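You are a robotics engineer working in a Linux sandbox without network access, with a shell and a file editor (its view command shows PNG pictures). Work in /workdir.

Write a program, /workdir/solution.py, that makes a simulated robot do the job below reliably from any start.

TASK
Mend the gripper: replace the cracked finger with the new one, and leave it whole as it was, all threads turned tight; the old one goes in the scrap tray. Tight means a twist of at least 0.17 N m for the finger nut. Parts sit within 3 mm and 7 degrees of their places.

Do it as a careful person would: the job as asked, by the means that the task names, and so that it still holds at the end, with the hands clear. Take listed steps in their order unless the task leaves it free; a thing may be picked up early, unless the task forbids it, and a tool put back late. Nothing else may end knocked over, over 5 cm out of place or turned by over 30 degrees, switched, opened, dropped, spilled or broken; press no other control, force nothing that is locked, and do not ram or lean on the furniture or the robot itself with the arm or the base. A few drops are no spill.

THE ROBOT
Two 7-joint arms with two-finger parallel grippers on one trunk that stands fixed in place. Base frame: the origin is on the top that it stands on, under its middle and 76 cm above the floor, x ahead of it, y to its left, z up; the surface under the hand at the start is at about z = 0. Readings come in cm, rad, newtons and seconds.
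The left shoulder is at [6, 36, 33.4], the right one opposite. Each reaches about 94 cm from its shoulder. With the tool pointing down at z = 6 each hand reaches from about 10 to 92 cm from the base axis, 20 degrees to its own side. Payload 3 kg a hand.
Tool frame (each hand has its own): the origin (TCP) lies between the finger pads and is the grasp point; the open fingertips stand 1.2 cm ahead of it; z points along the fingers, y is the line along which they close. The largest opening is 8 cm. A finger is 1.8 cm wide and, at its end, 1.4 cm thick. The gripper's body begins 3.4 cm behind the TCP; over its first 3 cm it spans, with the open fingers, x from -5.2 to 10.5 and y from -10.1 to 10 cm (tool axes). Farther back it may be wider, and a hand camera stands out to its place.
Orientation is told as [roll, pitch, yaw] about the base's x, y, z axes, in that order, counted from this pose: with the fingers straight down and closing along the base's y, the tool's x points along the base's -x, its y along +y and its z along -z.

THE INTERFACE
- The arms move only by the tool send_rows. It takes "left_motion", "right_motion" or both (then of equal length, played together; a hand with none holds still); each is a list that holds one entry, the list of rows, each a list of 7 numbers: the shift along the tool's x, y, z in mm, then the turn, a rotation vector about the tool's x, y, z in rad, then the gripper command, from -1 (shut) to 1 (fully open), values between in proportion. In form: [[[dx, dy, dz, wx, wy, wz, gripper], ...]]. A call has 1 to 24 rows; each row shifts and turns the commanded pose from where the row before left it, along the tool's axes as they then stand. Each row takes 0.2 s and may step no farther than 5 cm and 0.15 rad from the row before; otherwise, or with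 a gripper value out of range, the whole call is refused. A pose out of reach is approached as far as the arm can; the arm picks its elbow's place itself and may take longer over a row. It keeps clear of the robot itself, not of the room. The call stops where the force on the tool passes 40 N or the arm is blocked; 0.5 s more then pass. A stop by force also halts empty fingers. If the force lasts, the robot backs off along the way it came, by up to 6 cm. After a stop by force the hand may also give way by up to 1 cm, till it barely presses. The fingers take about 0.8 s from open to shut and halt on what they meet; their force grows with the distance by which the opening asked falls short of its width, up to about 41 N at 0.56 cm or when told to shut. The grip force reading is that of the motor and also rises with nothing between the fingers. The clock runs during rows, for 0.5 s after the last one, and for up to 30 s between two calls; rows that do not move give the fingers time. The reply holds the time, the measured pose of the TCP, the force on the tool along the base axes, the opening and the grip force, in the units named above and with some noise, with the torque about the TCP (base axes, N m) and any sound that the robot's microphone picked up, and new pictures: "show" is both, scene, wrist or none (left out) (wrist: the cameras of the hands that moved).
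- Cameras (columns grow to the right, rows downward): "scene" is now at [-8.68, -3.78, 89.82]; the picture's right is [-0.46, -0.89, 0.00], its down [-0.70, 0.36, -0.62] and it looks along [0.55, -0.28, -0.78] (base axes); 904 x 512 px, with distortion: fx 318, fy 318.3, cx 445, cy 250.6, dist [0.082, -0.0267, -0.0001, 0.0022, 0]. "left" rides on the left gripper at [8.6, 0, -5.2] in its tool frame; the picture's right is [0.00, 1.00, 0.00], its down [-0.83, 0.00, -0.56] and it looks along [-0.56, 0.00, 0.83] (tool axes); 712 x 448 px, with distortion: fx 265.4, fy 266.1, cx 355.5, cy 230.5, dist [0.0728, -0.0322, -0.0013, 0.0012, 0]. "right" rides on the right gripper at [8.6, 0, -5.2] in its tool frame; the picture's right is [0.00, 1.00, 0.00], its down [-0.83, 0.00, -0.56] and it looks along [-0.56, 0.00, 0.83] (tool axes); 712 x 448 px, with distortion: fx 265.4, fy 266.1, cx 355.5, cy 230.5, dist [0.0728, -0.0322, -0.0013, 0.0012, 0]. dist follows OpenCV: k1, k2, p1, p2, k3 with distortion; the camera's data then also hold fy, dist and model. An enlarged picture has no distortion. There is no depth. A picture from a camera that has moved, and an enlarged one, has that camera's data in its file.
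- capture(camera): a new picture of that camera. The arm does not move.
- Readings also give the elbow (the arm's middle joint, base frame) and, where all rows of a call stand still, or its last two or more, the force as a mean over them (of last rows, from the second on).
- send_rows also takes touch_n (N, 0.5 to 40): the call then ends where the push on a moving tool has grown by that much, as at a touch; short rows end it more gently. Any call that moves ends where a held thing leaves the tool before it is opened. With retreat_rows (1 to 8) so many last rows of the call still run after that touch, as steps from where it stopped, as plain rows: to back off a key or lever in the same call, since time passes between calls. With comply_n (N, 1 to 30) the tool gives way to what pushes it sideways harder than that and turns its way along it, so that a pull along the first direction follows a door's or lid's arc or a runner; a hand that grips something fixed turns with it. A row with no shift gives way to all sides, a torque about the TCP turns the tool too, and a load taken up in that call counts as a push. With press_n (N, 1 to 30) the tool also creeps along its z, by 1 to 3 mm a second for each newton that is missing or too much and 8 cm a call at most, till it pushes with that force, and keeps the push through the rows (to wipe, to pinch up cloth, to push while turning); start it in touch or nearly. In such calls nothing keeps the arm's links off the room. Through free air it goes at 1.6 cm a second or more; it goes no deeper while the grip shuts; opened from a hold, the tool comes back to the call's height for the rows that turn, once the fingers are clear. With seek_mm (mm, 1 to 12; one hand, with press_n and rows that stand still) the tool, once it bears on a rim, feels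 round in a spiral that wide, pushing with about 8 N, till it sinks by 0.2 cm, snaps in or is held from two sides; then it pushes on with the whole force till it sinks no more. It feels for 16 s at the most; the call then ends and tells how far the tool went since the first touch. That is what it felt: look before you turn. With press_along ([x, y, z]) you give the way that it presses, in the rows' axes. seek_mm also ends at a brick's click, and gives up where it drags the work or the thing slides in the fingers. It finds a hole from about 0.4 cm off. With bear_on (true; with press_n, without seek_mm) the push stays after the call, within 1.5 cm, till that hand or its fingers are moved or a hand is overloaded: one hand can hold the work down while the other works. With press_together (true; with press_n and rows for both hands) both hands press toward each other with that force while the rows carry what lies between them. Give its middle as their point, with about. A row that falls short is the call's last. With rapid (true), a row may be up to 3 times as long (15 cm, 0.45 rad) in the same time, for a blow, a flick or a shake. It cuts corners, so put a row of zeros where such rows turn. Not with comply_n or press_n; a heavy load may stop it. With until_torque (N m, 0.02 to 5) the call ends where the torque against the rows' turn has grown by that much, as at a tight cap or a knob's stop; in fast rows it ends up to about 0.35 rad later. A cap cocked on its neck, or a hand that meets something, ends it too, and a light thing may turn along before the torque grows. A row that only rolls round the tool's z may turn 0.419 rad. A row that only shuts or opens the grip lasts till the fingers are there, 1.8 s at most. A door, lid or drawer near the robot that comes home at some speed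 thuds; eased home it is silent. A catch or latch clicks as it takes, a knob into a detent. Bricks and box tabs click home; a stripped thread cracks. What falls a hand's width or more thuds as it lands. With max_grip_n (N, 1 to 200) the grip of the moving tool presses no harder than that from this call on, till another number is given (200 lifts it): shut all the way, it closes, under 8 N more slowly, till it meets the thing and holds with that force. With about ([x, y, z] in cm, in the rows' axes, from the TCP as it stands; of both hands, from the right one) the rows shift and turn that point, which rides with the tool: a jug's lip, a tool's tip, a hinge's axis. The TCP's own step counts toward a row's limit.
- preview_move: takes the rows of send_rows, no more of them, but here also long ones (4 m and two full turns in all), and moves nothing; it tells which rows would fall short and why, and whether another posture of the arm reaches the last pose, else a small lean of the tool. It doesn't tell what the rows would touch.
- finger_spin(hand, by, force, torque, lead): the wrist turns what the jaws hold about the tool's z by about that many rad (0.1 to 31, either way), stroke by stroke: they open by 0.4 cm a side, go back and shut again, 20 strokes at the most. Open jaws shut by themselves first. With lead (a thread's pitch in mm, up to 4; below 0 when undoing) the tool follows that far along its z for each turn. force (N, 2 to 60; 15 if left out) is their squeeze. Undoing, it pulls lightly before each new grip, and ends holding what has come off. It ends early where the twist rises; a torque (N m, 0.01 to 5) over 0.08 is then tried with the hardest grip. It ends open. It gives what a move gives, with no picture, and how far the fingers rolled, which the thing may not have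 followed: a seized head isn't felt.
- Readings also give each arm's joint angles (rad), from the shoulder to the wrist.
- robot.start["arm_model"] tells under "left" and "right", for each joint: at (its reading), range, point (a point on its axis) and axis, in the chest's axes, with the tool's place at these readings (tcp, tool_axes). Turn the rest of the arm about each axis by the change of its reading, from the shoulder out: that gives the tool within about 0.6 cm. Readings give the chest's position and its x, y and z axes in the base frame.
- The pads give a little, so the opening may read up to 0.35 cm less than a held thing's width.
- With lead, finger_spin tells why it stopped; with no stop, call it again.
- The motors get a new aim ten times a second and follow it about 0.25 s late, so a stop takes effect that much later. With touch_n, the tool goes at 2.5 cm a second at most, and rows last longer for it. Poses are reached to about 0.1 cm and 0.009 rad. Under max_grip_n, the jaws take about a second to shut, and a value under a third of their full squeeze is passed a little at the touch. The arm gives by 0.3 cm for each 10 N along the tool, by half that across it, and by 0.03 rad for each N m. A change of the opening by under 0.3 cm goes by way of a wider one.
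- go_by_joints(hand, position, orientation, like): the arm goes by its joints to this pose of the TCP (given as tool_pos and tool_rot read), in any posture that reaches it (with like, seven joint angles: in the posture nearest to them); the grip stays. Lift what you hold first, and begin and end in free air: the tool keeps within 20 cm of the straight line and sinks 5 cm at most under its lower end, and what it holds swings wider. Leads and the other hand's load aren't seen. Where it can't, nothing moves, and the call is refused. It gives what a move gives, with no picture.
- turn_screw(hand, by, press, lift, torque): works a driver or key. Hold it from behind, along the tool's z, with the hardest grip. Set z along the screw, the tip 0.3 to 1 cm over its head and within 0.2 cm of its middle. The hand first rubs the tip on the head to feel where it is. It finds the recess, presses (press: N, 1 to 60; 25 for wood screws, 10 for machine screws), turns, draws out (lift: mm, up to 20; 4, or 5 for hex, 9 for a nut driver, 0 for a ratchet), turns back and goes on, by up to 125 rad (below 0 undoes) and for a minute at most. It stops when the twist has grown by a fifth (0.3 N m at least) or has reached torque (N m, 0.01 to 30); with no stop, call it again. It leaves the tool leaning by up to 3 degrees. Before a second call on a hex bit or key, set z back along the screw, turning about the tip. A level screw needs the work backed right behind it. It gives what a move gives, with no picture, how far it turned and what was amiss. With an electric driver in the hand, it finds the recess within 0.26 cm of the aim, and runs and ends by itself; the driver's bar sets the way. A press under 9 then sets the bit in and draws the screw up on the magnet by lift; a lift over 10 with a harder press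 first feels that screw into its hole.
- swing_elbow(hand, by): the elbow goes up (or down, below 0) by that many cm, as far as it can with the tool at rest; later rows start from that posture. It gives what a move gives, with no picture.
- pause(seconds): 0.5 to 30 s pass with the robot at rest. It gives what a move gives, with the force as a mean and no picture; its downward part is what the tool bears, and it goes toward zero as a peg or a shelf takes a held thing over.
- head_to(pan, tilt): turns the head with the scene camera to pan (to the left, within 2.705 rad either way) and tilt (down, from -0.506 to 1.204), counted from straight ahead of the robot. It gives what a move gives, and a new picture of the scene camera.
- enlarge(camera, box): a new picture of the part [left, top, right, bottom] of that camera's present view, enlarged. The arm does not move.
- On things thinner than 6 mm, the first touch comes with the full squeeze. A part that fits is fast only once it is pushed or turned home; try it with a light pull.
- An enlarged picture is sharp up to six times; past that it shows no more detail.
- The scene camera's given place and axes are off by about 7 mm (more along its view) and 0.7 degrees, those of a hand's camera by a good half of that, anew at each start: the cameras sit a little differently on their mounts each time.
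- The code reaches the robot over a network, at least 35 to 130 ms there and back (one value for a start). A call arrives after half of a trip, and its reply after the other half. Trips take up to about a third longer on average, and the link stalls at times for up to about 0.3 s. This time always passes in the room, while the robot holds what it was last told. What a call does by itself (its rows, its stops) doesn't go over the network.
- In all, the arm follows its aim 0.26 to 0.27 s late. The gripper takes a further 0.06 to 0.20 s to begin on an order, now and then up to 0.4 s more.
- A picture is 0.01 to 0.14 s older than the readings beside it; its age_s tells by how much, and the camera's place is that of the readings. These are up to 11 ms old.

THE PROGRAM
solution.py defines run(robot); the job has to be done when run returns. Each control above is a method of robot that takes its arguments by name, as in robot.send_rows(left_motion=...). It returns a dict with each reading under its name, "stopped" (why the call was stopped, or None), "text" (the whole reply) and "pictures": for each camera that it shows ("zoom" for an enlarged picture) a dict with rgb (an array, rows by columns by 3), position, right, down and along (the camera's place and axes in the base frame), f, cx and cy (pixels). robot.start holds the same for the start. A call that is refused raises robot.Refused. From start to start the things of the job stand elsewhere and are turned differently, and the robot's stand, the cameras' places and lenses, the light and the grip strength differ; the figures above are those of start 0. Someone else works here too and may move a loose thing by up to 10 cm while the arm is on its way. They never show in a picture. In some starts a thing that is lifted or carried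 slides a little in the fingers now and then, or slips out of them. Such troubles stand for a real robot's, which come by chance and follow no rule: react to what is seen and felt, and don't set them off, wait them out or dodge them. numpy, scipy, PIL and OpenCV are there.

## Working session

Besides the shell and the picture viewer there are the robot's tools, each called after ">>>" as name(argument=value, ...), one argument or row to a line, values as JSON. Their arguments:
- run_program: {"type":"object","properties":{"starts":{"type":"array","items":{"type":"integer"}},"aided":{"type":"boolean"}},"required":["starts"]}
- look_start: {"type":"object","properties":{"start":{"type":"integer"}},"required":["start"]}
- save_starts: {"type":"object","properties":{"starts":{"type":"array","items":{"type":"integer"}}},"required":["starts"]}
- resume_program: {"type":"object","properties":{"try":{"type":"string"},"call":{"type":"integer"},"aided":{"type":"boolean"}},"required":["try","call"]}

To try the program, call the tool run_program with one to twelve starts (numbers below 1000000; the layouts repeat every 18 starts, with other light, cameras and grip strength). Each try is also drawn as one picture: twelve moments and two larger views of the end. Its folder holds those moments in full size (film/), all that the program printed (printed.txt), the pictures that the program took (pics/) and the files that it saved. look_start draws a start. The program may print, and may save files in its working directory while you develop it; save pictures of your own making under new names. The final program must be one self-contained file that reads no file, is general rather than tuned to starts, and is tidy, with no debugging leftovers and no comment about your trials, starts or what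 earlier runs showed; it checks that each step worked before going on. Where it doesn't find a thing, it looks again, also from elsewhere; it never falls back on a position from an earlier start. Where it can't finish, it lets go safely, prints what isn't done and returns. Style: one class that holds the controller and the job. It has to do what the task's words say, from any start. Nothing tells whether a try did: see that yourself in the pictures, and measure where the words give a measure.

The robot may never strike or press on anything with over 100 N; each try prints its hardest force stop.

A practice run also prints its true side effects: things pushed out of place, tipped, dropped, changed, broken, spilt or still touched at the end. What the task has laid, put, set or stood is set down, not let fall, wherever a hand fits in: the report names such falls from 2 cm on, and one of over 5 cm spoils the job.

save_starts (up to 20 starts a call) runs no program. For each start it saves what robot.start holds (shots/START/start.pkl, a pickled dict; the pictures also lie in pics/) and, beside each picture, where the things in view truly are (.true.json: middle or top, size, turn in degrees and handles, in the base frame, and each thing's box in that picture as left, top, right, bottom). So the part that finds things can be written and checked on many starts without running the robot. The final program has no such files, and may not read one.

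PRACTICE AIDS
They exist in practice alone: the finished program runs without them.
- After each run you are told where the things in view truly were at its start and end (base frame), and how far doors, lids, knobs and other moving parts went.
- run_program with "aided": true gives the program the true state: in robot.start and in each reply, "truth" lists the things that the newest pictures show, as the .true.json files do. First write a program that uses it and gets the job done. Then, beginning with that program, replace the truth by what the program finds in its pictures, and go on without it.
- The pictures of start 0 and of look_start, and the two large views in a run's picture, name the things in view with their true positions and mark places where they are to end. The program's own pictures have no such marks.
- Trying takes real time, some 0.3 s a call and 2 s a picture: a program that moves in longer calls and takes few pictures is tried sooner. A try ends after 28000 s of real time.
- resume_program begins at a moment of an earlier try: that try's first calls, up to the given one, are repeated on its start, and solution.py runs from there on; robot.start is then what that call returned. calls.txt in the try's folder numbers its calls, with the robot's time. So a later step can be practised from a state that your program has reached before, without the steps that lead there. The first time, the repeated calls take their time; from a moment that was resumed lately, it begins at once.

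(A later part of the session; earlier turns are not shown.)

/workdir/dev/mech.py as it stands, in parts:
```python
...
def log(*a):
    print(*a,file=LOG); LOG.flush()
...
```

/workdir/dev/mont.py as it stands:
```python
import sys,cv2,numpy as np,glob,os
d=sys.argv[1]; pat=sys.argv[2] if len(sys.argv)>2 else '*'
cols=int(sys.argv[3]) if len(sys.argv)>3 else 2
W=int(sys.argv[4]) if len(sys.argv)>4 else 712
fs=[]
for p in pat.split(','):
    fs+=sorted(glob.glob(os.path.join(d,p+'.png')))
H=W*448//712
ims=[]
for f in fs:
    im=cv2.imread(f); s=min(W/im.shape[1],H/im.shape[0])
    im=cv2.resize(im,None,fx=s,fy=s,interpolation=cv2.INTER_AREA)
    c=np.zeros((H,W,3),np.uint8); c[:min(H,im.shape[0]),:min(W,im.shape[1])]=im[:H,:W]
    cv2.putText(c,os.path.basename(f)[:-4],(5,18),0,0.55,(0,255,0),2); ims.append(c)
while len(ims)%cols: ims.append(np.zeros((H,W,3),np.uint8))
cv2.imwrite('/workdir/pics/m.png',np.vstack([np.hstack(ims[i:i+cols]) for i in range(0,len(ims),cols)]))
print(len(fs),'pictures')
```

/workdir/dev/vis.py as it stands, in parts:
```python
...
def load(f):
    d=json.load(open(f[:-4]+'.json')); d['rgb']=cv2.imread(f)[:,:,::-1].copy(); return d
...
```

```bash
cd /workdir; cut -c1-400 runs/014_start0/log.txt
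```

```text
before 625.1 [13.63, -19.12, 60.26] [-1.531, -0.515, 1.684, 2.133, 0.6, 1.035, -1.22] [58.93, -22.42, 25.97] [0.0, 0.004, 1.053]
joints 628.9 [16.23, -33.31, 64.41] [0.253, 0.079, -0.002, 2.168, -0.002, 0.894, -0.798] [58.97, -22.4, 26.04] [-0.002, 0.0, 1.051]
: [16.23, -33.31, 64.41]
chest position: [0.01, -0.01, 33.41]
chest axes: [[1.0, 0.0, 0.0], [0.0, 1.0, 0.0], [0.0, 0.0, 1.0]]
head pan, tilt: [-0.476, 0.901]
down 630.1 [20.14, -32.46, 62.82] [0.248, 0.211, 0.002, 2.227, -0.003, 0.705, -0.787] [58.91, -22.48, 17.97] [0.0, 0.002, 1.039]
+ 632.0 [20.1, -30.75, 62.43] [0.525, 0.222, -0.276, 2.222, 0.096, 0.709, 1.349] [58.97, -22.4, 17.96] [0.0, 0.002, -1.164]
- 634.8 [20.59, -33.56, 62.79] [0.075, 0.215, 0.178, 2.225, -0.061, 0.705, -2.953] [58.95, -22.38, 17.96] [0.001, 0.002, -3.035]
+ 638.5 [19.92, -30.93, 62.36] [0.499, 0.22, -0.25, 2.224, 0.084, 0.705, 1.354] [58.97, -22.38, 17.95] [0.002, 0.0, -1.161]
- 641.3 [20.19, -33.69, 62.71] [0.035, 0.216, 0.218, 2.225, -0.072, 0.705, -2.946] [58.92, -22.38, 17.95] [0.0, 0.0, -3.035]
+ 645.1 [19.6, -30.53, 62.72] [0.525, 0.218, -0.274, 2.225, 0.093, 0.707, 1.347] [58.91, -22.43, 17.95] [0.0, 0.002, -1.16]
- 647.9 [20.4, -33.5, 62.57] [0.066, 0.215, 0.187, 2.224, -0.059, 0.709, -2.962] [58.92, -22.43, 17.96] [0.0, -0.001, -3.028]
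+ 651.6 [20.06, -31.05, 62.56] [0.49, 0.22, -0.239, 2.218, 0.08, 0.714, 1.358] [59.02, -22.37, 18.01] [-0.004, 0.002, -1.164]
- 654.4 [20.53, -33.79, 62.77] [0.035, 0.22, 0.218, 2.224, -0.073, 0.709, -2.951] [58.92, -22.32, 17.89] [0.0, -0.002, -3.028]
+ 658.0 [19.91, -30.87, 62.43] [0.518, 0.222, -0.269, 2.224, 0.091, 0.707, 1.349] [58.98, -22.45, 17.91] [0.0, 0.0, -1.162]
- 660.9 [20.46, -33.67, 62.67] [0.058, 0.216, 0.194, 2.224, -0.058, 0.71, -2.958] [58.89, -22.4, 17.91] [-0.004, -0.005, -3.033]
+ 664.5 [19.7, -30.44, 62.46] [0.545, 0.222, -0.295, 2.225, 0.101, 0.707, 1.344] [58.95, -22.4, 17.94] [0.002, 0.002, -1.164]
- 667.2 [20.64, -33.8, 62.59] [0.023, 0.222, 0.227, 2.218, -0.072, 0.714, -2.95] [59.05, -22.48, 17.95] [-0.002, -0.005, -3.033]
mid 669.0 [20.09, -32.13, 62.93] [0.3, 0.211, -0.051, 2.227, 0.023, 0.702, -0.803] [58.94, -22.38, 17.94] [0.002, -0.005, 1.037]
  fine 3 [0.01 0.05 0.02]
[('finger n', -71.0), ('gripper', 47.0)]
F 20 18.9 still [0.02, 0.02, -0.01, -0.04, 0.03] slip [0.09, 0.16, 0.18, 0.25, 0.22, 0.2, 0.13, 0.09] [4.9, 4.5, 0.2] [('finger n', -92.0), ('gripper', 46.0)]
  fine 3 [ 0.04 -0.01  0.02]
F 26 23.8 still [-0.01, -0.02, 0.03, 0.0, 0.03] slip [0.23, 0.2, 0.14, 0.16, 0.27, 0.19, 0.12, 0.15] [1.3, 2.6, 0.0] [('finger n', -96.0), ('gripper', 46.0)]
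  fine 3 [-0.02 -0.04 -0.02]
F 32 30.7 still [-0.02, -0.01, 0.03, 0.11, -0.03] slip [0.32, 0.27, 0.24, 0.07, 0.17, 0.3, 0.26, 0.14] [0.7, -0.3, 0.7] [('finger n', -99.0), ('gripper', 46.0)]
  fine 3 [-0.1   0.01 -0.05]
F 37 41.0 still [0.07, 0.04, 0.02, 0.01, 0.01] slip [0.3, 0.43, 0.38, 0.17, 0.23, 0.25, 0.36, 0.35] [5.0, 1.8, -1.0] [('finger n', -104.0), ('gripper', 46.0)]
  fine 3 [0.02 0.   0.04]
F 200 40.7 still [0.12, 0.07, 0.08, -0.11, 0.04] slip [0.17, 0.29, 0.46, 0.29, 0.29, 0.21, 0.4, 0.49] [-3.3, -2.4, 0.1] [('finger n', -106.0), ('gripper', 46.0)]
  fine 0 [ 0.    0.01 -0.04]
  fine 3 [-0.05  0.07 -0.1 ]
undo 0 0.838 -0.24 [('finger n', -106.0), ('gripper', 46.0)]
undo 1 0.897 -0.28 [('finger n', -106.0), ('gripper', 46.0)]
undo 2 0.958 -0.21 [('finger n', -105.0), ('gripper', 46.0)]
undo 3 1.019 -0.1 [('finger n', -105.0), ('gripper', 46.0)]
undo 4 1.08 -0.22 [('finger n', -105.0), ('gripper', 46.0)]
undo 5 1.138 -0.22 [('finger n', -105.0), ('gripper', 46.0)]
undo 6 1.194 -0.38 [('finger n', -105.0), ('gripper', 46.0)]
undo 7 1.26 -0.26 [('finger n', -104.0), ('gripper', 46.0)]
undo 8 1.316 -0.28 [('finger n', -104.0), ('gripper', 46.0)]
undo 9 1.375 -0.23 [('finger n', -104.0), ('gripper', 46.0)]
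undo 10 1.438 -0.09 [('finger n', -104.0), ('gripper', 46.0)]
undo 11 1.499 -0.18 [('finger n', -104.0), ('gripper', 46.0)]
undo 12 1.552 -0.31 [('finger n', -103.0), ('gripper', 46.0)]
undo 13 1.613 -0.45 [('finger n', -103.0), ('gripper', 46.0)]
end 797.2 [21.99, -32.22, 61.63] [0.199, 0.279, 0.051, 2.238, -0.019, 0.623, -1.349] [58.96, -22.51, 14.52] [-0.001, -0.001, 1.613]
```

```bash
cd /workdir; python3 - <<'EOF'
import pickle,json,numpy as np,glob
s=pickle.load(open('shots/0/start.pkl','rb'))
print([k for k in s]); print(json.dumps(s['arm_model']['right'])[:1500]); print({k:(v if k!='rgb' else v.shape) for k,v in s['pictures']['right'].items()})
for i in range(18):
    s=pickle.load(open(f'shots/{i}/start.pkl','rb'))
    T=[]
    for f in glob.glob(f'shots/{i}/**/*.true.json',recursive=True):
        d=json.load(open(f)); T+=d if isinstance(d,list) else d.get('things',d.get('truth',[]))
    sp={(tuple(t['centre']),t['yaw']) for t in T if t['name']=='new finger' and t['centre'][2]<6}
    c,sn=np.cos(np.pi/4),np.sin(np.pi/4)
    out=[(round((p[0]-52.67)*c+(p[1]+25.81)*sn,1),round(-(p[0]-52.67)*sn+(p[1]+25.81)*c,1),y) for p,y in sp]
    print(i,out,s['left_tool_pos'],s['right_tool_pos'],s['head pan, tilt'],s['chest position'])
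EOF
ls runs/00[3-6]*/pics | head -120 | tr '\n' ' '; ls runs/010_start0/pics/*.png | tr '\n' ' '
```

```text
['stopped', 'text', 't', 'left_tool_pos', 'left_tool_rot', 'left_ft_force', 'left_ft_torque', 'left_grip_width', 'left_gripper_force', 'left_joint angles', 'left_elbow', 'right_tool_pos', 'right_tool_rot', 'right_ft_force', 'right_ft_torque', 'right_grip_width', 'right_gripper_force', 'right_joint angles', 'right_elbow', 'chest position', 'chest axes', 'head pan, tilt', 'pictures', 'arm_model']
{"at": [-0.16232, -0.74857, 0.06807, 2.77822, 0.05166, 1.11143, -0.13526], "range": [[-2.86234, 2.86234], [-1.72788, 1.72788], [-2.86234, 2.86234], [0.10472, 3.03687], [-2.86234, 2.86234], [-0.57596, 3.12414], [-3.64774, 2.07694]], "point": [[6.0, -36.0, 0.0], [6.0, -36.0, 0.0], [-15.22, -32.53, 23.16], [-9.18, -32.95, 28.76], [28.6, -37.66, 19.11], [28.6, -37.66, 19.11], [37.32, -38.84, 8.41]], "axis": [[0.0, 0.0, 1.0], [0.1615, 0.9869, 0.0], [-0.6716, 0.1099, 0.7327], [0.112, 0.9926, -0.0463], [0.8881, -0.1209, -0.4435], [0.1349, 0.9909, 0.0], [-0.0001, 0.0, -1.0]], "slides": [false, false, false, false, false, false, false], "tcp": [37.32, -38.84, -1.59], "tool_axes": [[-1.0, 0.0, 0.0001], [0.0, 1.0, 0.0], [-0.0001, 0.0, -1.0]]}
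{'position': array([ 28.63, -38.77,  36.96]), 'right': array([-5.0e-04,  1.0e+00, -1.4e-03]), 'down': array([0.827 , 0.0012, 0.5623]), 'along': array([ 5.623e-01, -8.000e-04, -8.270e-01]), 'f': 265.4, 'cx': 355.5, 'cy': 230.5, 'fy': 266.1, 'dist': array([ 0.0728, -0.0322, -0.0013,  0.0012,  0.    ]), 'model': 'radial', 'age_s': 0.031, 'rgb': (448, 712, 3)}
0 [(np.float64(1.9), np.float64(-16.3), -168.0)] [55.14, -7.68, 31.97] [37.32, -38.83, 31.81] [-0.476, 0.901] [0.01, -0.01, 33.41]
1 [(np.float64(25.3), np.float64(-6.9), -9.0)] [48.52, -0.64, 35.46] [45.57, -47.74, 36.82] [-0.367, 0.918] [0.01, 0.01, 33.41]
2 [(np.float64(27.8), np.float64(-6.7), 9.0)] [48.49, 1.52, 36.88] [34.96, -42.31, 32.59] [-0.253, 0.93] [0.0, -0.01, 33.39]
3 [(np.float64(4.3), np.float64(-14.1), -28.0)] [55.74, -5.31, 34.13] [38.94, -54.74, 30.73] [-0.34, 0.942] [-0.01, 0.01, 33.41]
4 [(np.float64(16.3), np.float64(-3.0), 89.0)] [57.46, -3.94, 29.95] [39.54, -39.63, 37.65] [-0.712, 1.052] [0.01, -0.01, 33.4]
5 [(np.float64(28.3), np.float64(-7.8), 39.0)] [63.85, 2.38, 33.71] [44.46, -49.53, 36.41] [-0.456, 0.937] [-0.01, -0.0, 33.41]
6 [(np.float64(16.8), np.float64(0.6), -97.0)] [53.13, 1.59, 32.98] [38.1, -48.31, 33.41] [-0.632, 1.004] [-0.0, 0.01, 33.4]
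7 [(np.float64(14.9), np.float64(-3.7), 147.0)] [48.35, -3.54, 38.12] [34.49, -47.12, 35.45] [-0.375, 0.93] [-0.01, 0.0, 33.4]
8 [(np.float64(17.5), np.float64(-2.9), -168.0)] [51.56, 0.94, 36.1] [39.99, -42.6, 40.08] [-0.396, 0.918] [0.01, 0.0, 33.41]
9 [(np.float64(19.9), np.float64(2.3), 105.0)] [62.89, -5.3, 30.53] [36.57, -48.86, 38.53] [-0.525, 0.986] [-0.01, 0.01, 33.4]
10 [(np.float64(-0.9), np.float64(-10.8), -131.0)] [60.11, -1.04, 31.2] [35.96, -45.4, 39.52] [-0.349, 0.949] [0.0, 0.01, 33.42]
11 [(np.float64(15.5), np.float64(-10.8), -139.0)] [48.24, -5.12, 35.97] [39.8, -54.12, 31.06] [-0.469, 0.925] [0.01, -0.01, 33.39]
12 [(np.float64(17.7), np.float64(-14.9), 65.0)] [48.25, -5.09, 40.76] [40.71, -43.35, 38.54] [-0.749, 0.949] [-0.02, 0.0, 33.41]
13 [(np.float64(-3.9), np.float64(-11.6), -171.0)] [48.28, -4.73, 37.22] [36.7, -53.45, 34.42] [-0.84, 0.876] [0.0, -0.0, 33.38]
14 [(np.float64(18.7), np.float64(3.8), -137.0)] [48.3, -4.59, 36.74] [43.81, -53.95, 35.49] [-0.407, 0.922] [0.0, 0.03, 33.41]
15 [(np.float64(5.1), np.float64(-13.7), -109.0)] [54.75, -10.01, 36.87] [30.82, -45.62, 33.34] [-0.625, 0.714] [-0.01, 0.0, 33.39]
16 [(np.float64(16.4), np.float64(-2.3), -66.0)] [53.94, -6.38, 37.77] [35.91, -50.3, 36.71] [-0.476, 0.934] [0.02, -0.01, 33.4]
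17 [(np.float64(26.6), np.float64(-15.0), -151.0)] [47.96, -7.31, 35.41] [39.37, -55.81, 32.27] [-0.709, 0.874] [0.01, 0.01, 33.4]
runs/003_start0/pics: 000_left.json 000_left.png 000_right.json 000_right.png 000_scene.json 000_scene.png 006_zoom.json 006_zoom.png 009_zoom.json 009_zoom.png 010_zoom.json 010_zoom.png 011_right.json 011_right.png 013_zoom.json 013_zoom.png 014_zoom.json 014_zoom.png 018_zoom.json 018_zoom.png 019_right.json 019_right.png 022_zoom.json 022_zoom.png 023_right.json 023_right.png  runs/004_start0/pics: 024_right.json 024_right.png 027_zoom.json 027_zoom.png 028_right.json 028_right.png 031_zoom.json 031_zoom.png 032_right.json 032_right.png 035_zoom.json 035_zoom.png 036_right.json 036_right.png 039_zoom.json 039_zoom.png 040_right.json 040_right.png 043_zoom.json 043_zoom.png 044_right.json 044_right.png 047_zoom.json 047_zoom.png 048_right.json 048_right.png 051_zoom.json 051_zoom.png 052_right.json 052_right.png 055_zoom.json 055_zoom.png 056_right.json 056_right.png 059_zoom.json 059_zoom.png 060_right.json 060_right.png 063_zoom.json 063_zoom.png 064_right.json 064_right.png 067_zoom.json 067_zoom.png 068_right.json 068_right.png 071_zoom.json 071_zoom.png 072_right.json 072_right.png  runs/005_start0/pics: 000_left.json 000_left.png 000_right.json 000_right.png 000_scene.json 000_scene.png 055_zoom.json 055_zoom.png 072_zoom.json 072_zoom.png  runs/006_start1/pics: 000_left.json 000_left.png 000_right.json 000_right.png 000_scene.json 000_scene.png 004_right.json 004_right.png 006_zoom.json 006_zoom.png 008_zoom.json 008_zoom.png 011_zoom.json 011_zoom.png 013_zoom.json 013_zoom.png 016_zoom.json 016_zoom.png 018_zoom.json 018_zoom.png 021_zoom.json 021_zoom.png 023_zoom.json 023_zoom.png 026_zoom.json 026_zoom.png  runs/010_start0/pics/344_zoom.png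 runs/010_start0/pics/346_zoom.png runs/010_start0/pics/349_zoom.png runs/010_start0/pics/351_zoom.png runs/010_start0/pics/362_zoom.png runs/010_start0/pics/365_zoom.png runs/010_start0/pics/375_zoom.png runs/010_start0/pics/379_zoom.png runs/010_start0/pics/381_zoom.png runs/010_start0/pics/391_zoom.png runs/010_start0/pics/394_zoom.png runs/010_start0/pics/401_zoom.png runs/010_start0/pics/403_zoom.png runs/010_start0/pics/411_zoom.png runs/010_start0/pics/416_zoom.png runs/010_start0/pics/421_zoom.png runs/010_start0/pics/427_zoom.png runs/010_start0/pics/432_zoom.png runs/010_start0/pics/437_zoom.png runs/010_start0/pics/443_zoom.png runs/010_start0/pics/448_zoom.png runs/010_start0/pics/453_zoom.png runs/010_start0/pics/458_zoom.png 
```

```bash
cd /workdir; python3 dev/mont.py runs/010_start0/pics '34*,35*,36*,37*,38*,39*,40*,41*' 4 480; cp pics/m.png pics/a.png; python3 dev/mont.py runs/003_start0/pics '006*,009*,010*,013*,014*,018*' 3 640
```

```text
15 pictures
6 pictures
```

View /workdir/pics/a.png

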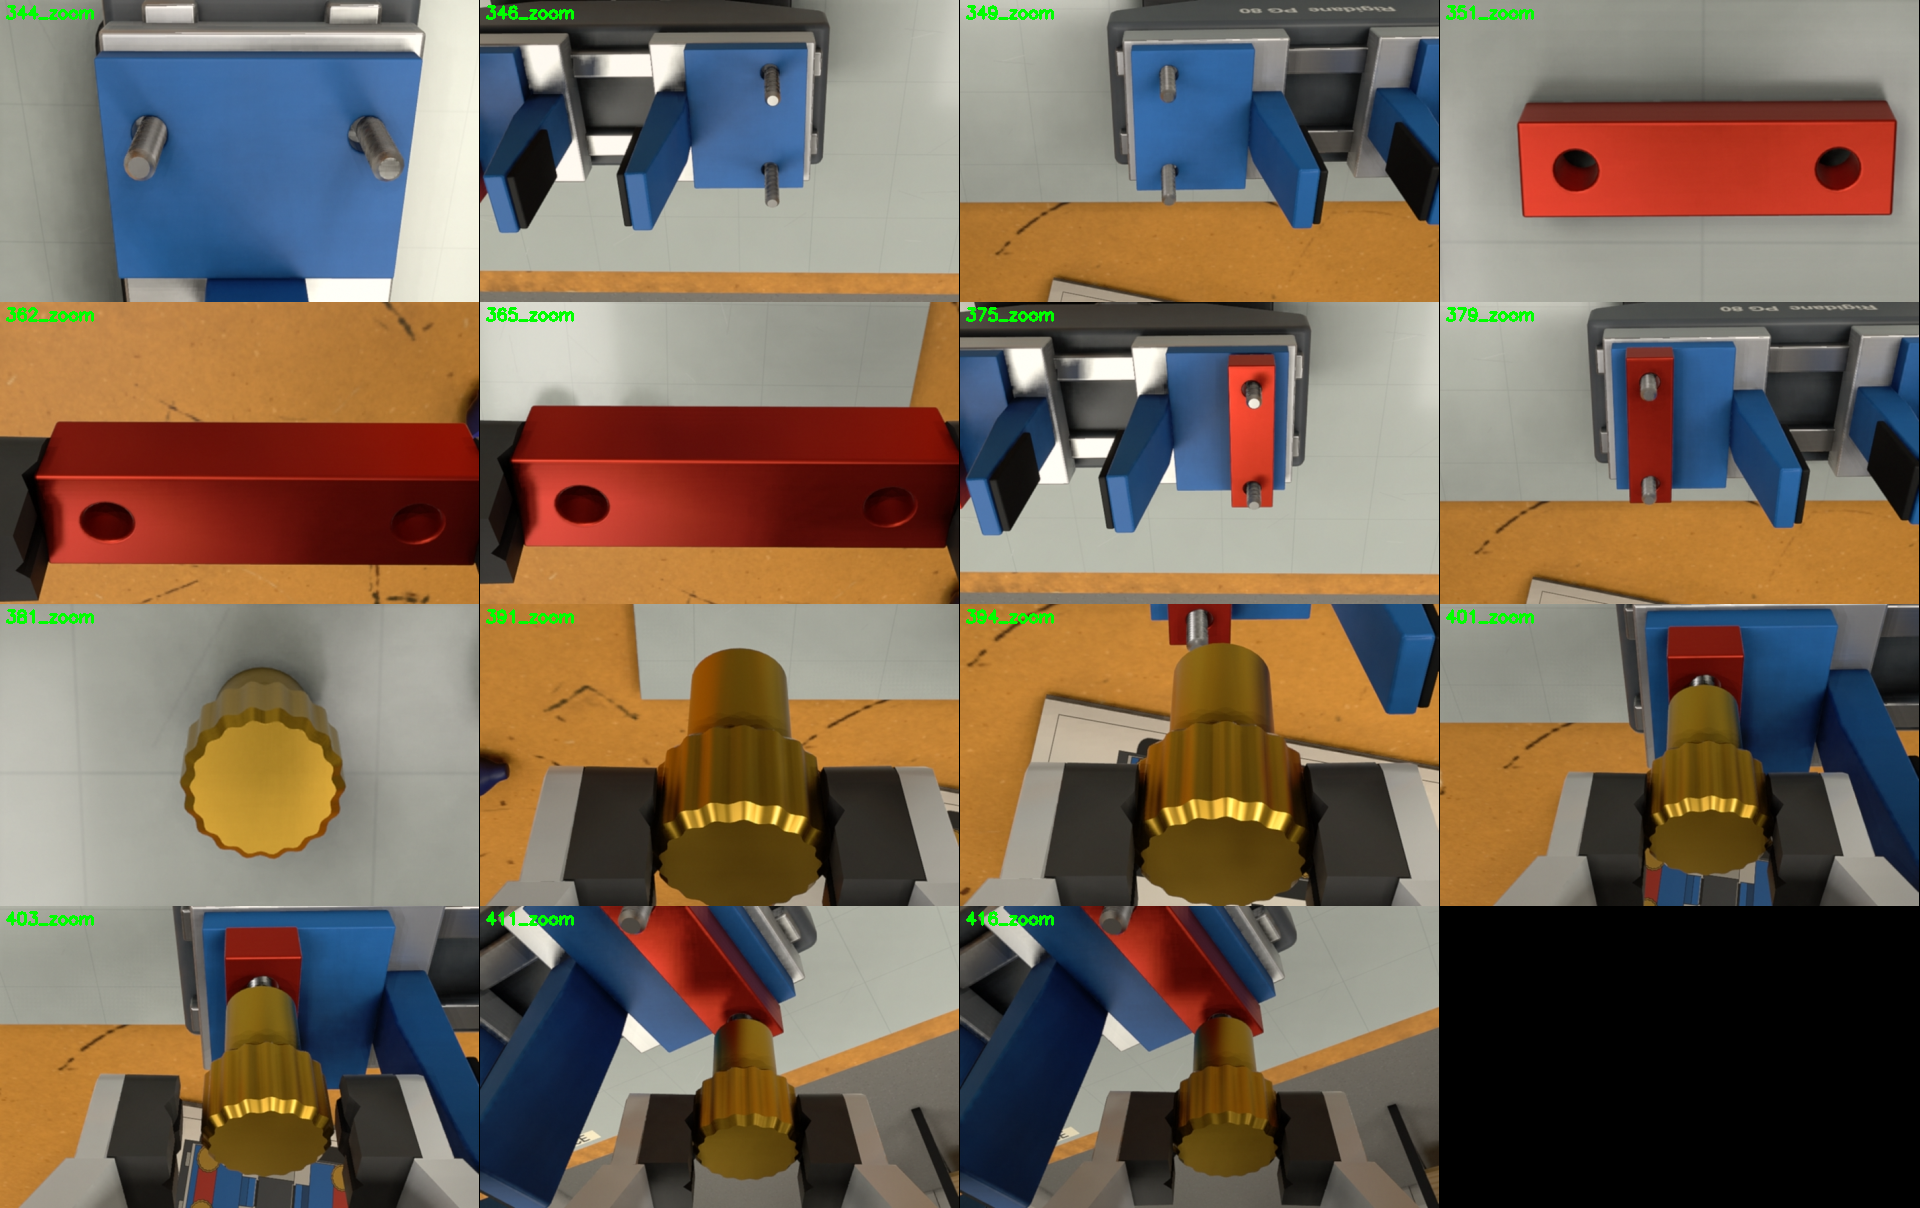

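View /workdir/pics/m.png

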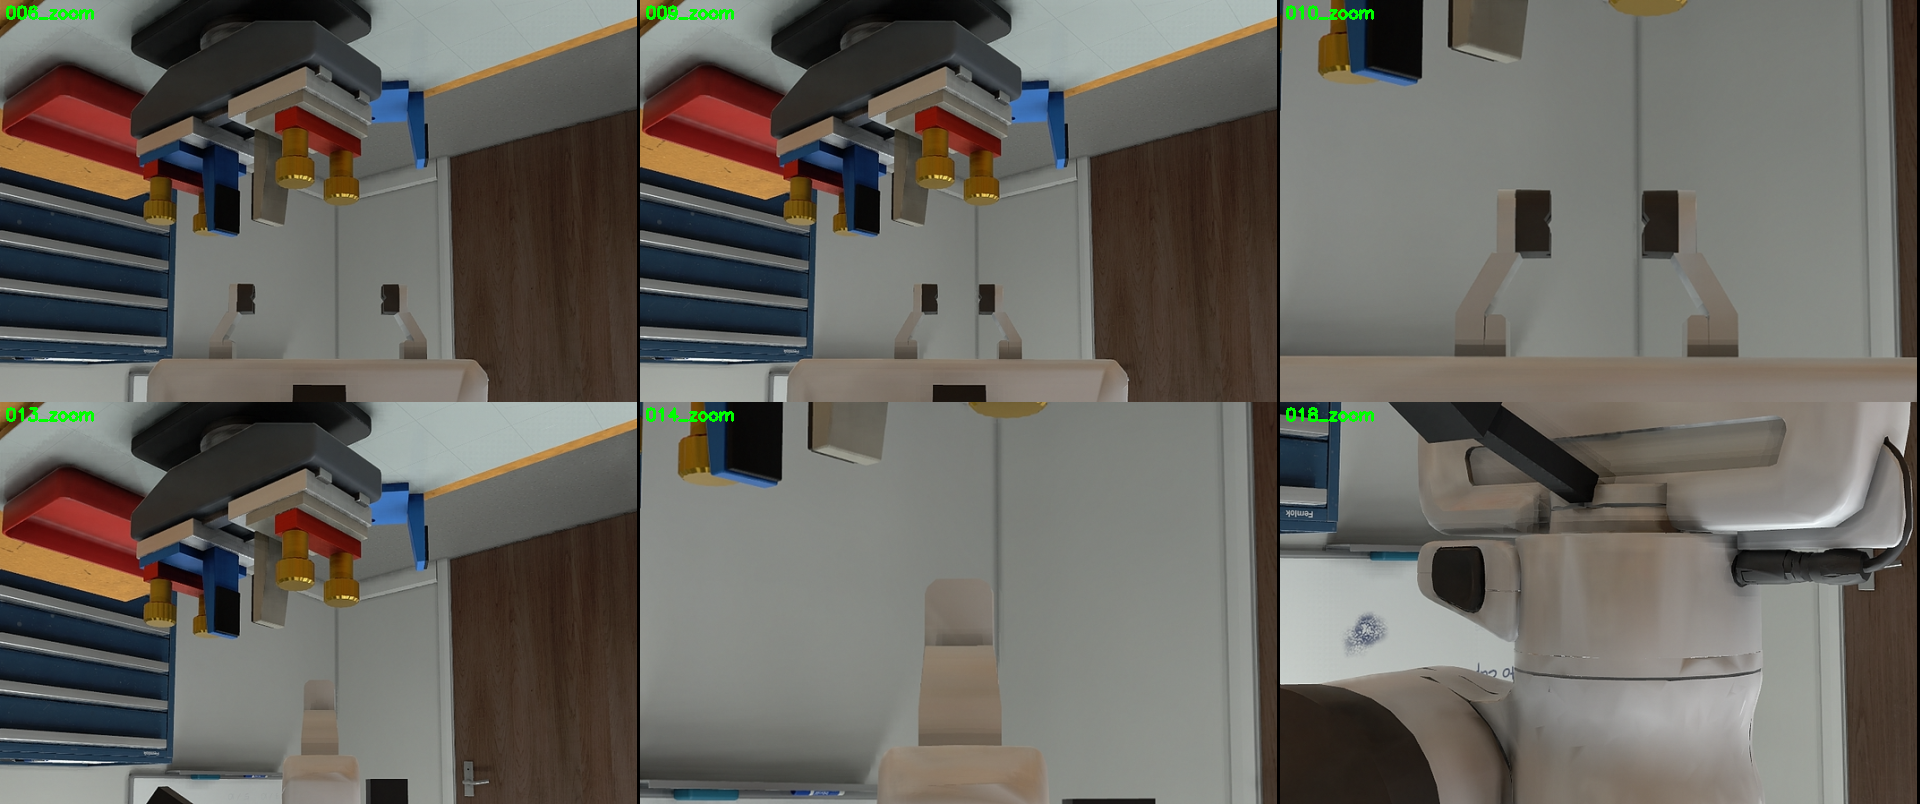

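```bash
cd /workdir; python3 dev/mont.py runs/002_start0/pics '*zoom' 3 640; ls runs/002_start0/pics/*.png | tr '\n' ' '
```

```text
10 pictures
runs/002_start0/pics/000_left.png runs/002_start0/pics/000_right.png runs/002_start0/pics/000_scene.png runs/002_start0/pics/005_right.png runs/002_start0/pics/006_zoom.png runs/002_start0/pics/008_right.png runs/002_start0/pics/009_zoom.png runs/002_start0/pics/012_right.png runs/002_start0/pics/013_zoom.png runs/002_start0/pics/015_right.png runs/002_start0/pics/016_zoom.png runs/002_start0/pics/019_right.png runs/002_start0/pics/020_zoom.png runs/002_start0/pics/025_right.png runs/002_start0/pics/026_zoom.png runs/002_start0/pics/027_zoom.png runs/002_start0/pics/028_zoom.png runs/002_start0/pics/029_zoom.png runs/002_start0/pics/030_zoom.png 
```

View /workdir/pics/m.png

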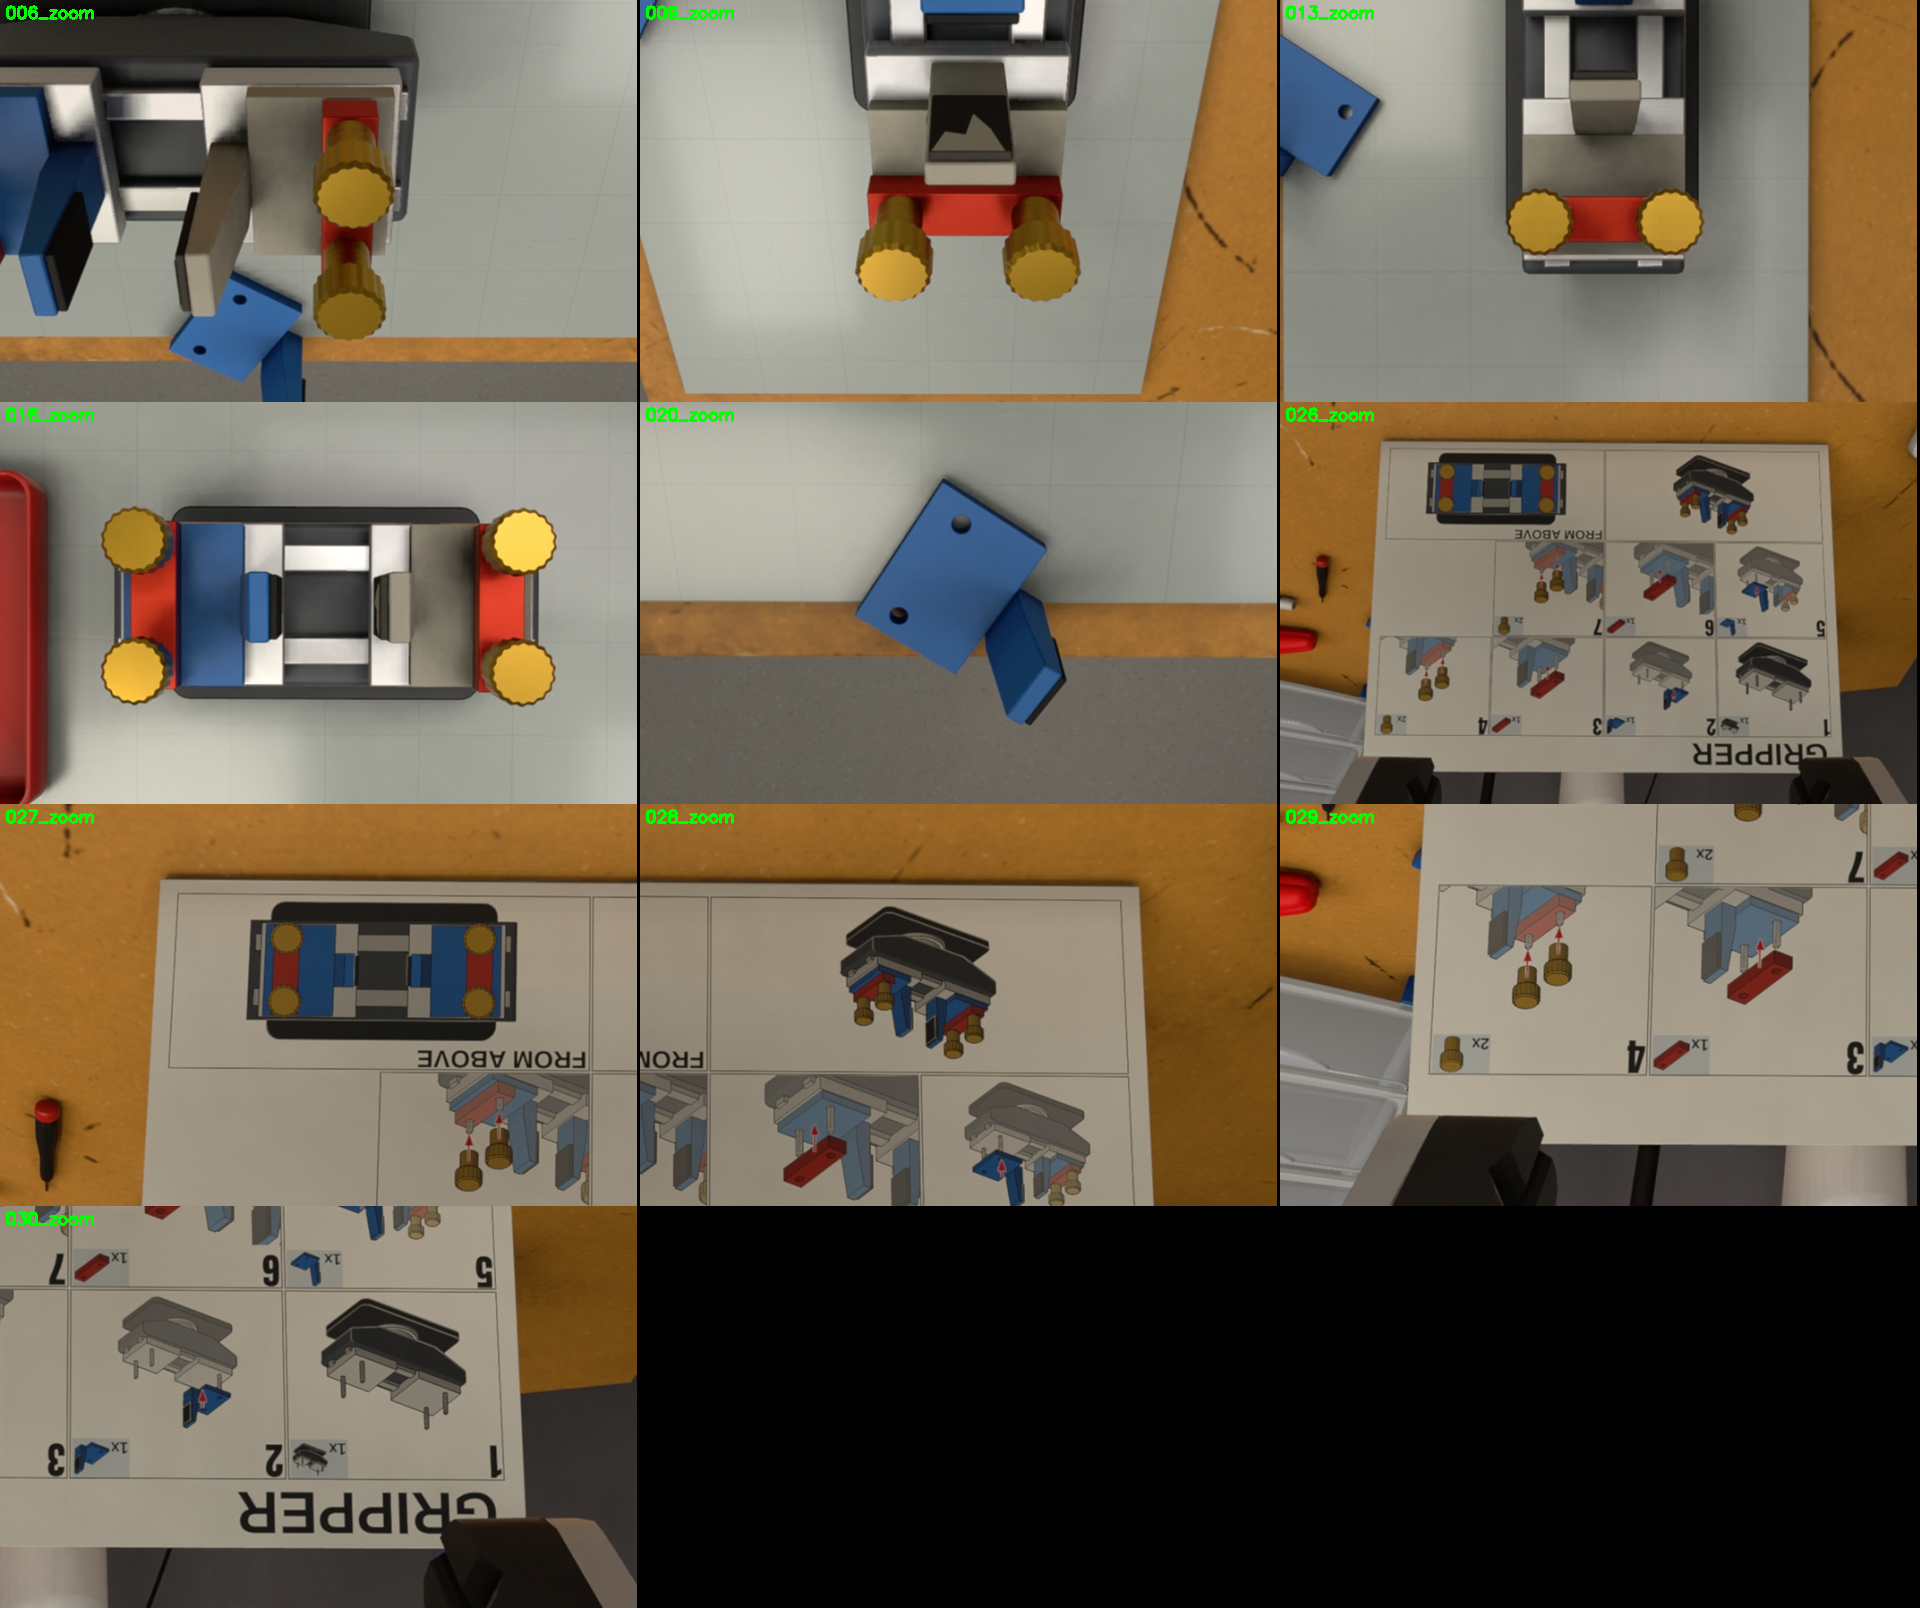

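```bash
cd /workdir; cat > dev/t2.py <<'EOF'
import sys,cv2,numpy as np,glob
def ch(f):
    x=cv2.GaussianBlur(cv2.imread(f)[:,:,::-1].astype(np.float32),(0,0),1.0)+10
    return np.log(x[...,0]/x[...,1]),np.log(x[...,2]/x[...,1]),x
rows=[]
for s in (1,4,10,16):
    d=f'runs/006_start{s}/pics/'
    a,b,x=ch(d+'004_right.png'); g=(abs(a)<0.15)&(abs(b)<0.15)&(x[...,1]>80); wa,wb=np.median(a[g]),np.median(b[g])
    t=(b-wb<-0.6)&(a-wa>0.2)&(a-wa<0.6)
    print(s,'wb',round(wa,3),round(wb,3),'table a',np.percentile((a-wa)[t],[5,50,95]).round(2),'b',np.percentile((b-wb)[t],[5,50,95]).round(2),'ratio',np.percentile(((a-wa)/-(b-wb))[t],[1,5,50,95]).round(2))
    row=[]
    for f in (d+'006_zoom.png',d+'016_zoom.png'):
        a,b,x=ch(f); a-=wa; b-=wb
        r=a/np.maximum(-b,0.05); v=cv2.applyColorMap(np.clip(r/0.6*255,0,255).astype(np.uint8),cv2.COLORMAP_JET); v[b>-0.25]=0
        row+=[cv2.resize(cv2.imread(f),(480,302)),cv2.resize(v,(480,302))]
    rows.append(np.hstack(row))
row=[]
for f in ('runs/010_start0/pics/391_zoom.png','runs/010_start0/pics/381_zoom.png'):
    a,b,x=ch(f); r=a/np.maximum(-b,0.05); v=cv2.applyColorMap(np.clip(r/0.6*255,0,255).astype(np.uint8),cv2.COLORMAP_JET); v[b>-0.25]=0
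    row+=[cv2.resize(cv2.imread(f),(480,302)),cv2.resize(v,(480,302))]
rows.append(np.hstack(row))
cv2.imwrite('pics/m.png',np.vstack(rows))
EOF
python3 dev/t2.py; python3 -c "
import json,cv2,glob
for f in sorted(glob.glob('runs/010_start0/pics/3[469]*.png')+glob.glob('runs/006_start1/pics/00[46]*.png')): print(f,cv2.imread(f).shape,json.load(open(f[:-3]+'json')))" | cut -c1-330
```

```text
1 wb 0.055 -0.007 table a [0.33 0.34 0.36] b [-0.77 -0.67 -0.61] ratio [0.21 0.45 0.51 0.54]
4 wb 0.016 -0.047 table a [0.32 0.34 0.35] b [-0.86 -0.7  -0.62] ratio [0.18 0.41 0.48 0.53]
runs/006_start1/pics/004_right.png (448, 712, 3) {'position': [54.76, -24.95, 52.16], 'right': [-0.0001, 1.0, -0.0006], 'down': [1.0, 0.0001, 0.0073], 'along': [0.0073, -0.0006, -1.0], 'f': 265.4, 'cx': 355.5, 'cy': 230.5, 'fy': 266.1, 'dist': [0.0728, -0.0322, -0.0013, 0.0012, 0], 'model': 'radial', 'age_s': 0.035}
runs/006_start1/pics/006_zoom.png (449, 712, 3) {'position': [52.62, -25.44, 40.54], 'right': [0.706, 0.7082, -0.0004], 'down': [0.7082, -0.706, 0.0031], 'along': [0.0019, -0.0025, -1.0], 'f': 751.5, 'cx': 355.0, 'cy': 225.6, 'age_s': 0.02}
runs/010_start0/pics/344_zoom.png (449, 712, 3) {'position': [60.43, -17.65, 26.23], 'right': [0.7182, -0.6958, 0.0035], 'down': [-0.574, -0.5896, 0.5681], 'along': [-0.3933, -0.41, -0.823], 'f': 1053.5, 'cx': 368.1, 'cy': 566.9, 'age_s': 0.048}
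runs/010_start0/pics/346_zoom.png (449, 712, 3) {'position': [49.28, -12.9, 31.77], 'right': [0.7049, 0.7093, -0.0039], 'down': [0.6246, -0.6182, 0.4772], 'along': [0.3361, -0.3389, -0.8788], 'f': 834.2, 'cx': 414.9, 'cy': 194.7, 'age_s': 0.022}
runs/010_start0/pics/349_zoom.png (449, 712, 3) {'position': [65.01, -28.4, 31.78], 'right': [-0.7073, -0.7069, 0.0075], 'down': [-0.6196, 0.625, 0.4749], 'along': [-0.3404, 0.3313, -0.88], 'f': 828.6, 'cx': 299.1, 'cy': 205.6, 'age_s': 0.044}
runs/010_start0/pics/362_zoom.png (449, 712, 3) {'position': [61.06, -12.5, 28.93], 'right': [-0.7145, 0.6996, -0.002], 'down': [0.6458, 0.6607, 0.3826], 'along': [0.2691, 0.2721, -0.9239], 'f': 894.2, 'cx': 354.6, 'cy': -100.3, 'age_s': 0.024}
runs/010_start0/pics/365_zoom.png (449, 712, 3) {'position': [51.75, -26.36, 26.3], 'right': [-0.7198, 0.6942, 0.0046], 'down': [0.6348, 0.6555, 0.4092], 'along': [0.2811, 0.2974, -0.9124], 'f': 886.6, 'cx': 345.2, 'cy': -121.8, 'age_s': 0.029}
runs/010_start0/pics/391_zoom.png (449, 712, 3) {'position': [81.81, -21.16, 26.92], 'right': [-0.7038, -0.7104, 0.0061], 'down': [-0.5861, 0.5854, 0.5602], 'along': [-0.4015, 0.3906, -0.8284], 'f': 1006.1, 'cx': 346.7, 'cy': -96.2, 'age_s': 0.035}
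runs/010_start0/pics/394_zoom.png (449, 712, 3) {'position': [64.89, -28.64, 26.75], 'right': [-0.7036, -0.7106, 0.0062], 'down': [-0.5863, 0.5853, 0.5601], 'along': [-0.4015, 0.3904, -0.8284], 'f': 1015.2, 'cx': 350.2, 'cy': -104.8, 'age_s': 0.049}/workdir/dev/t2.py:10: RuntimeWarning: divide by zero encountered in divide
  print(s,'wb',round(wa,3),round(wb,3),'table a',np.percentile((a-wa)[t],[5,50,95]).round(2),'b',np.percentile((b-wb)[t],[5,50,95]).round(2),'ratio',np.percentile(((a-wa)/-(b-wb))[t],[1,5,50,95]).round(2))
[ WARN:0@0.205] global loadsave.cpp:275 findDecoder imread_('runs/006_start10/pics/004_right.png'): can't open/read file: check file path/integrity
Traceback (most recent call last):
  File "/workdir/dev/t2.py", line 8, in <module>
    a,b,x=ch(d+'004_right.png'); g=(abs(a)<0.15)&(abs(b)<0.15)&(x[...,1]>80); wa,wb=np.median(a[g]),np.median(b[g])
          ~~^^^^^^^^^^^^^^^^^^^
  File "/workdir/dev/t2.py", line 3, in ch
    x=cv2.GaussianBlur(cv2.imread(f)[:,:,::-1].astype(np.float32),(0,0),1.0)+10
                       ~~~~~~~~~~~~~^^^^^^^^^^
TypeError: 'NoneType' object is not subscriptable
```

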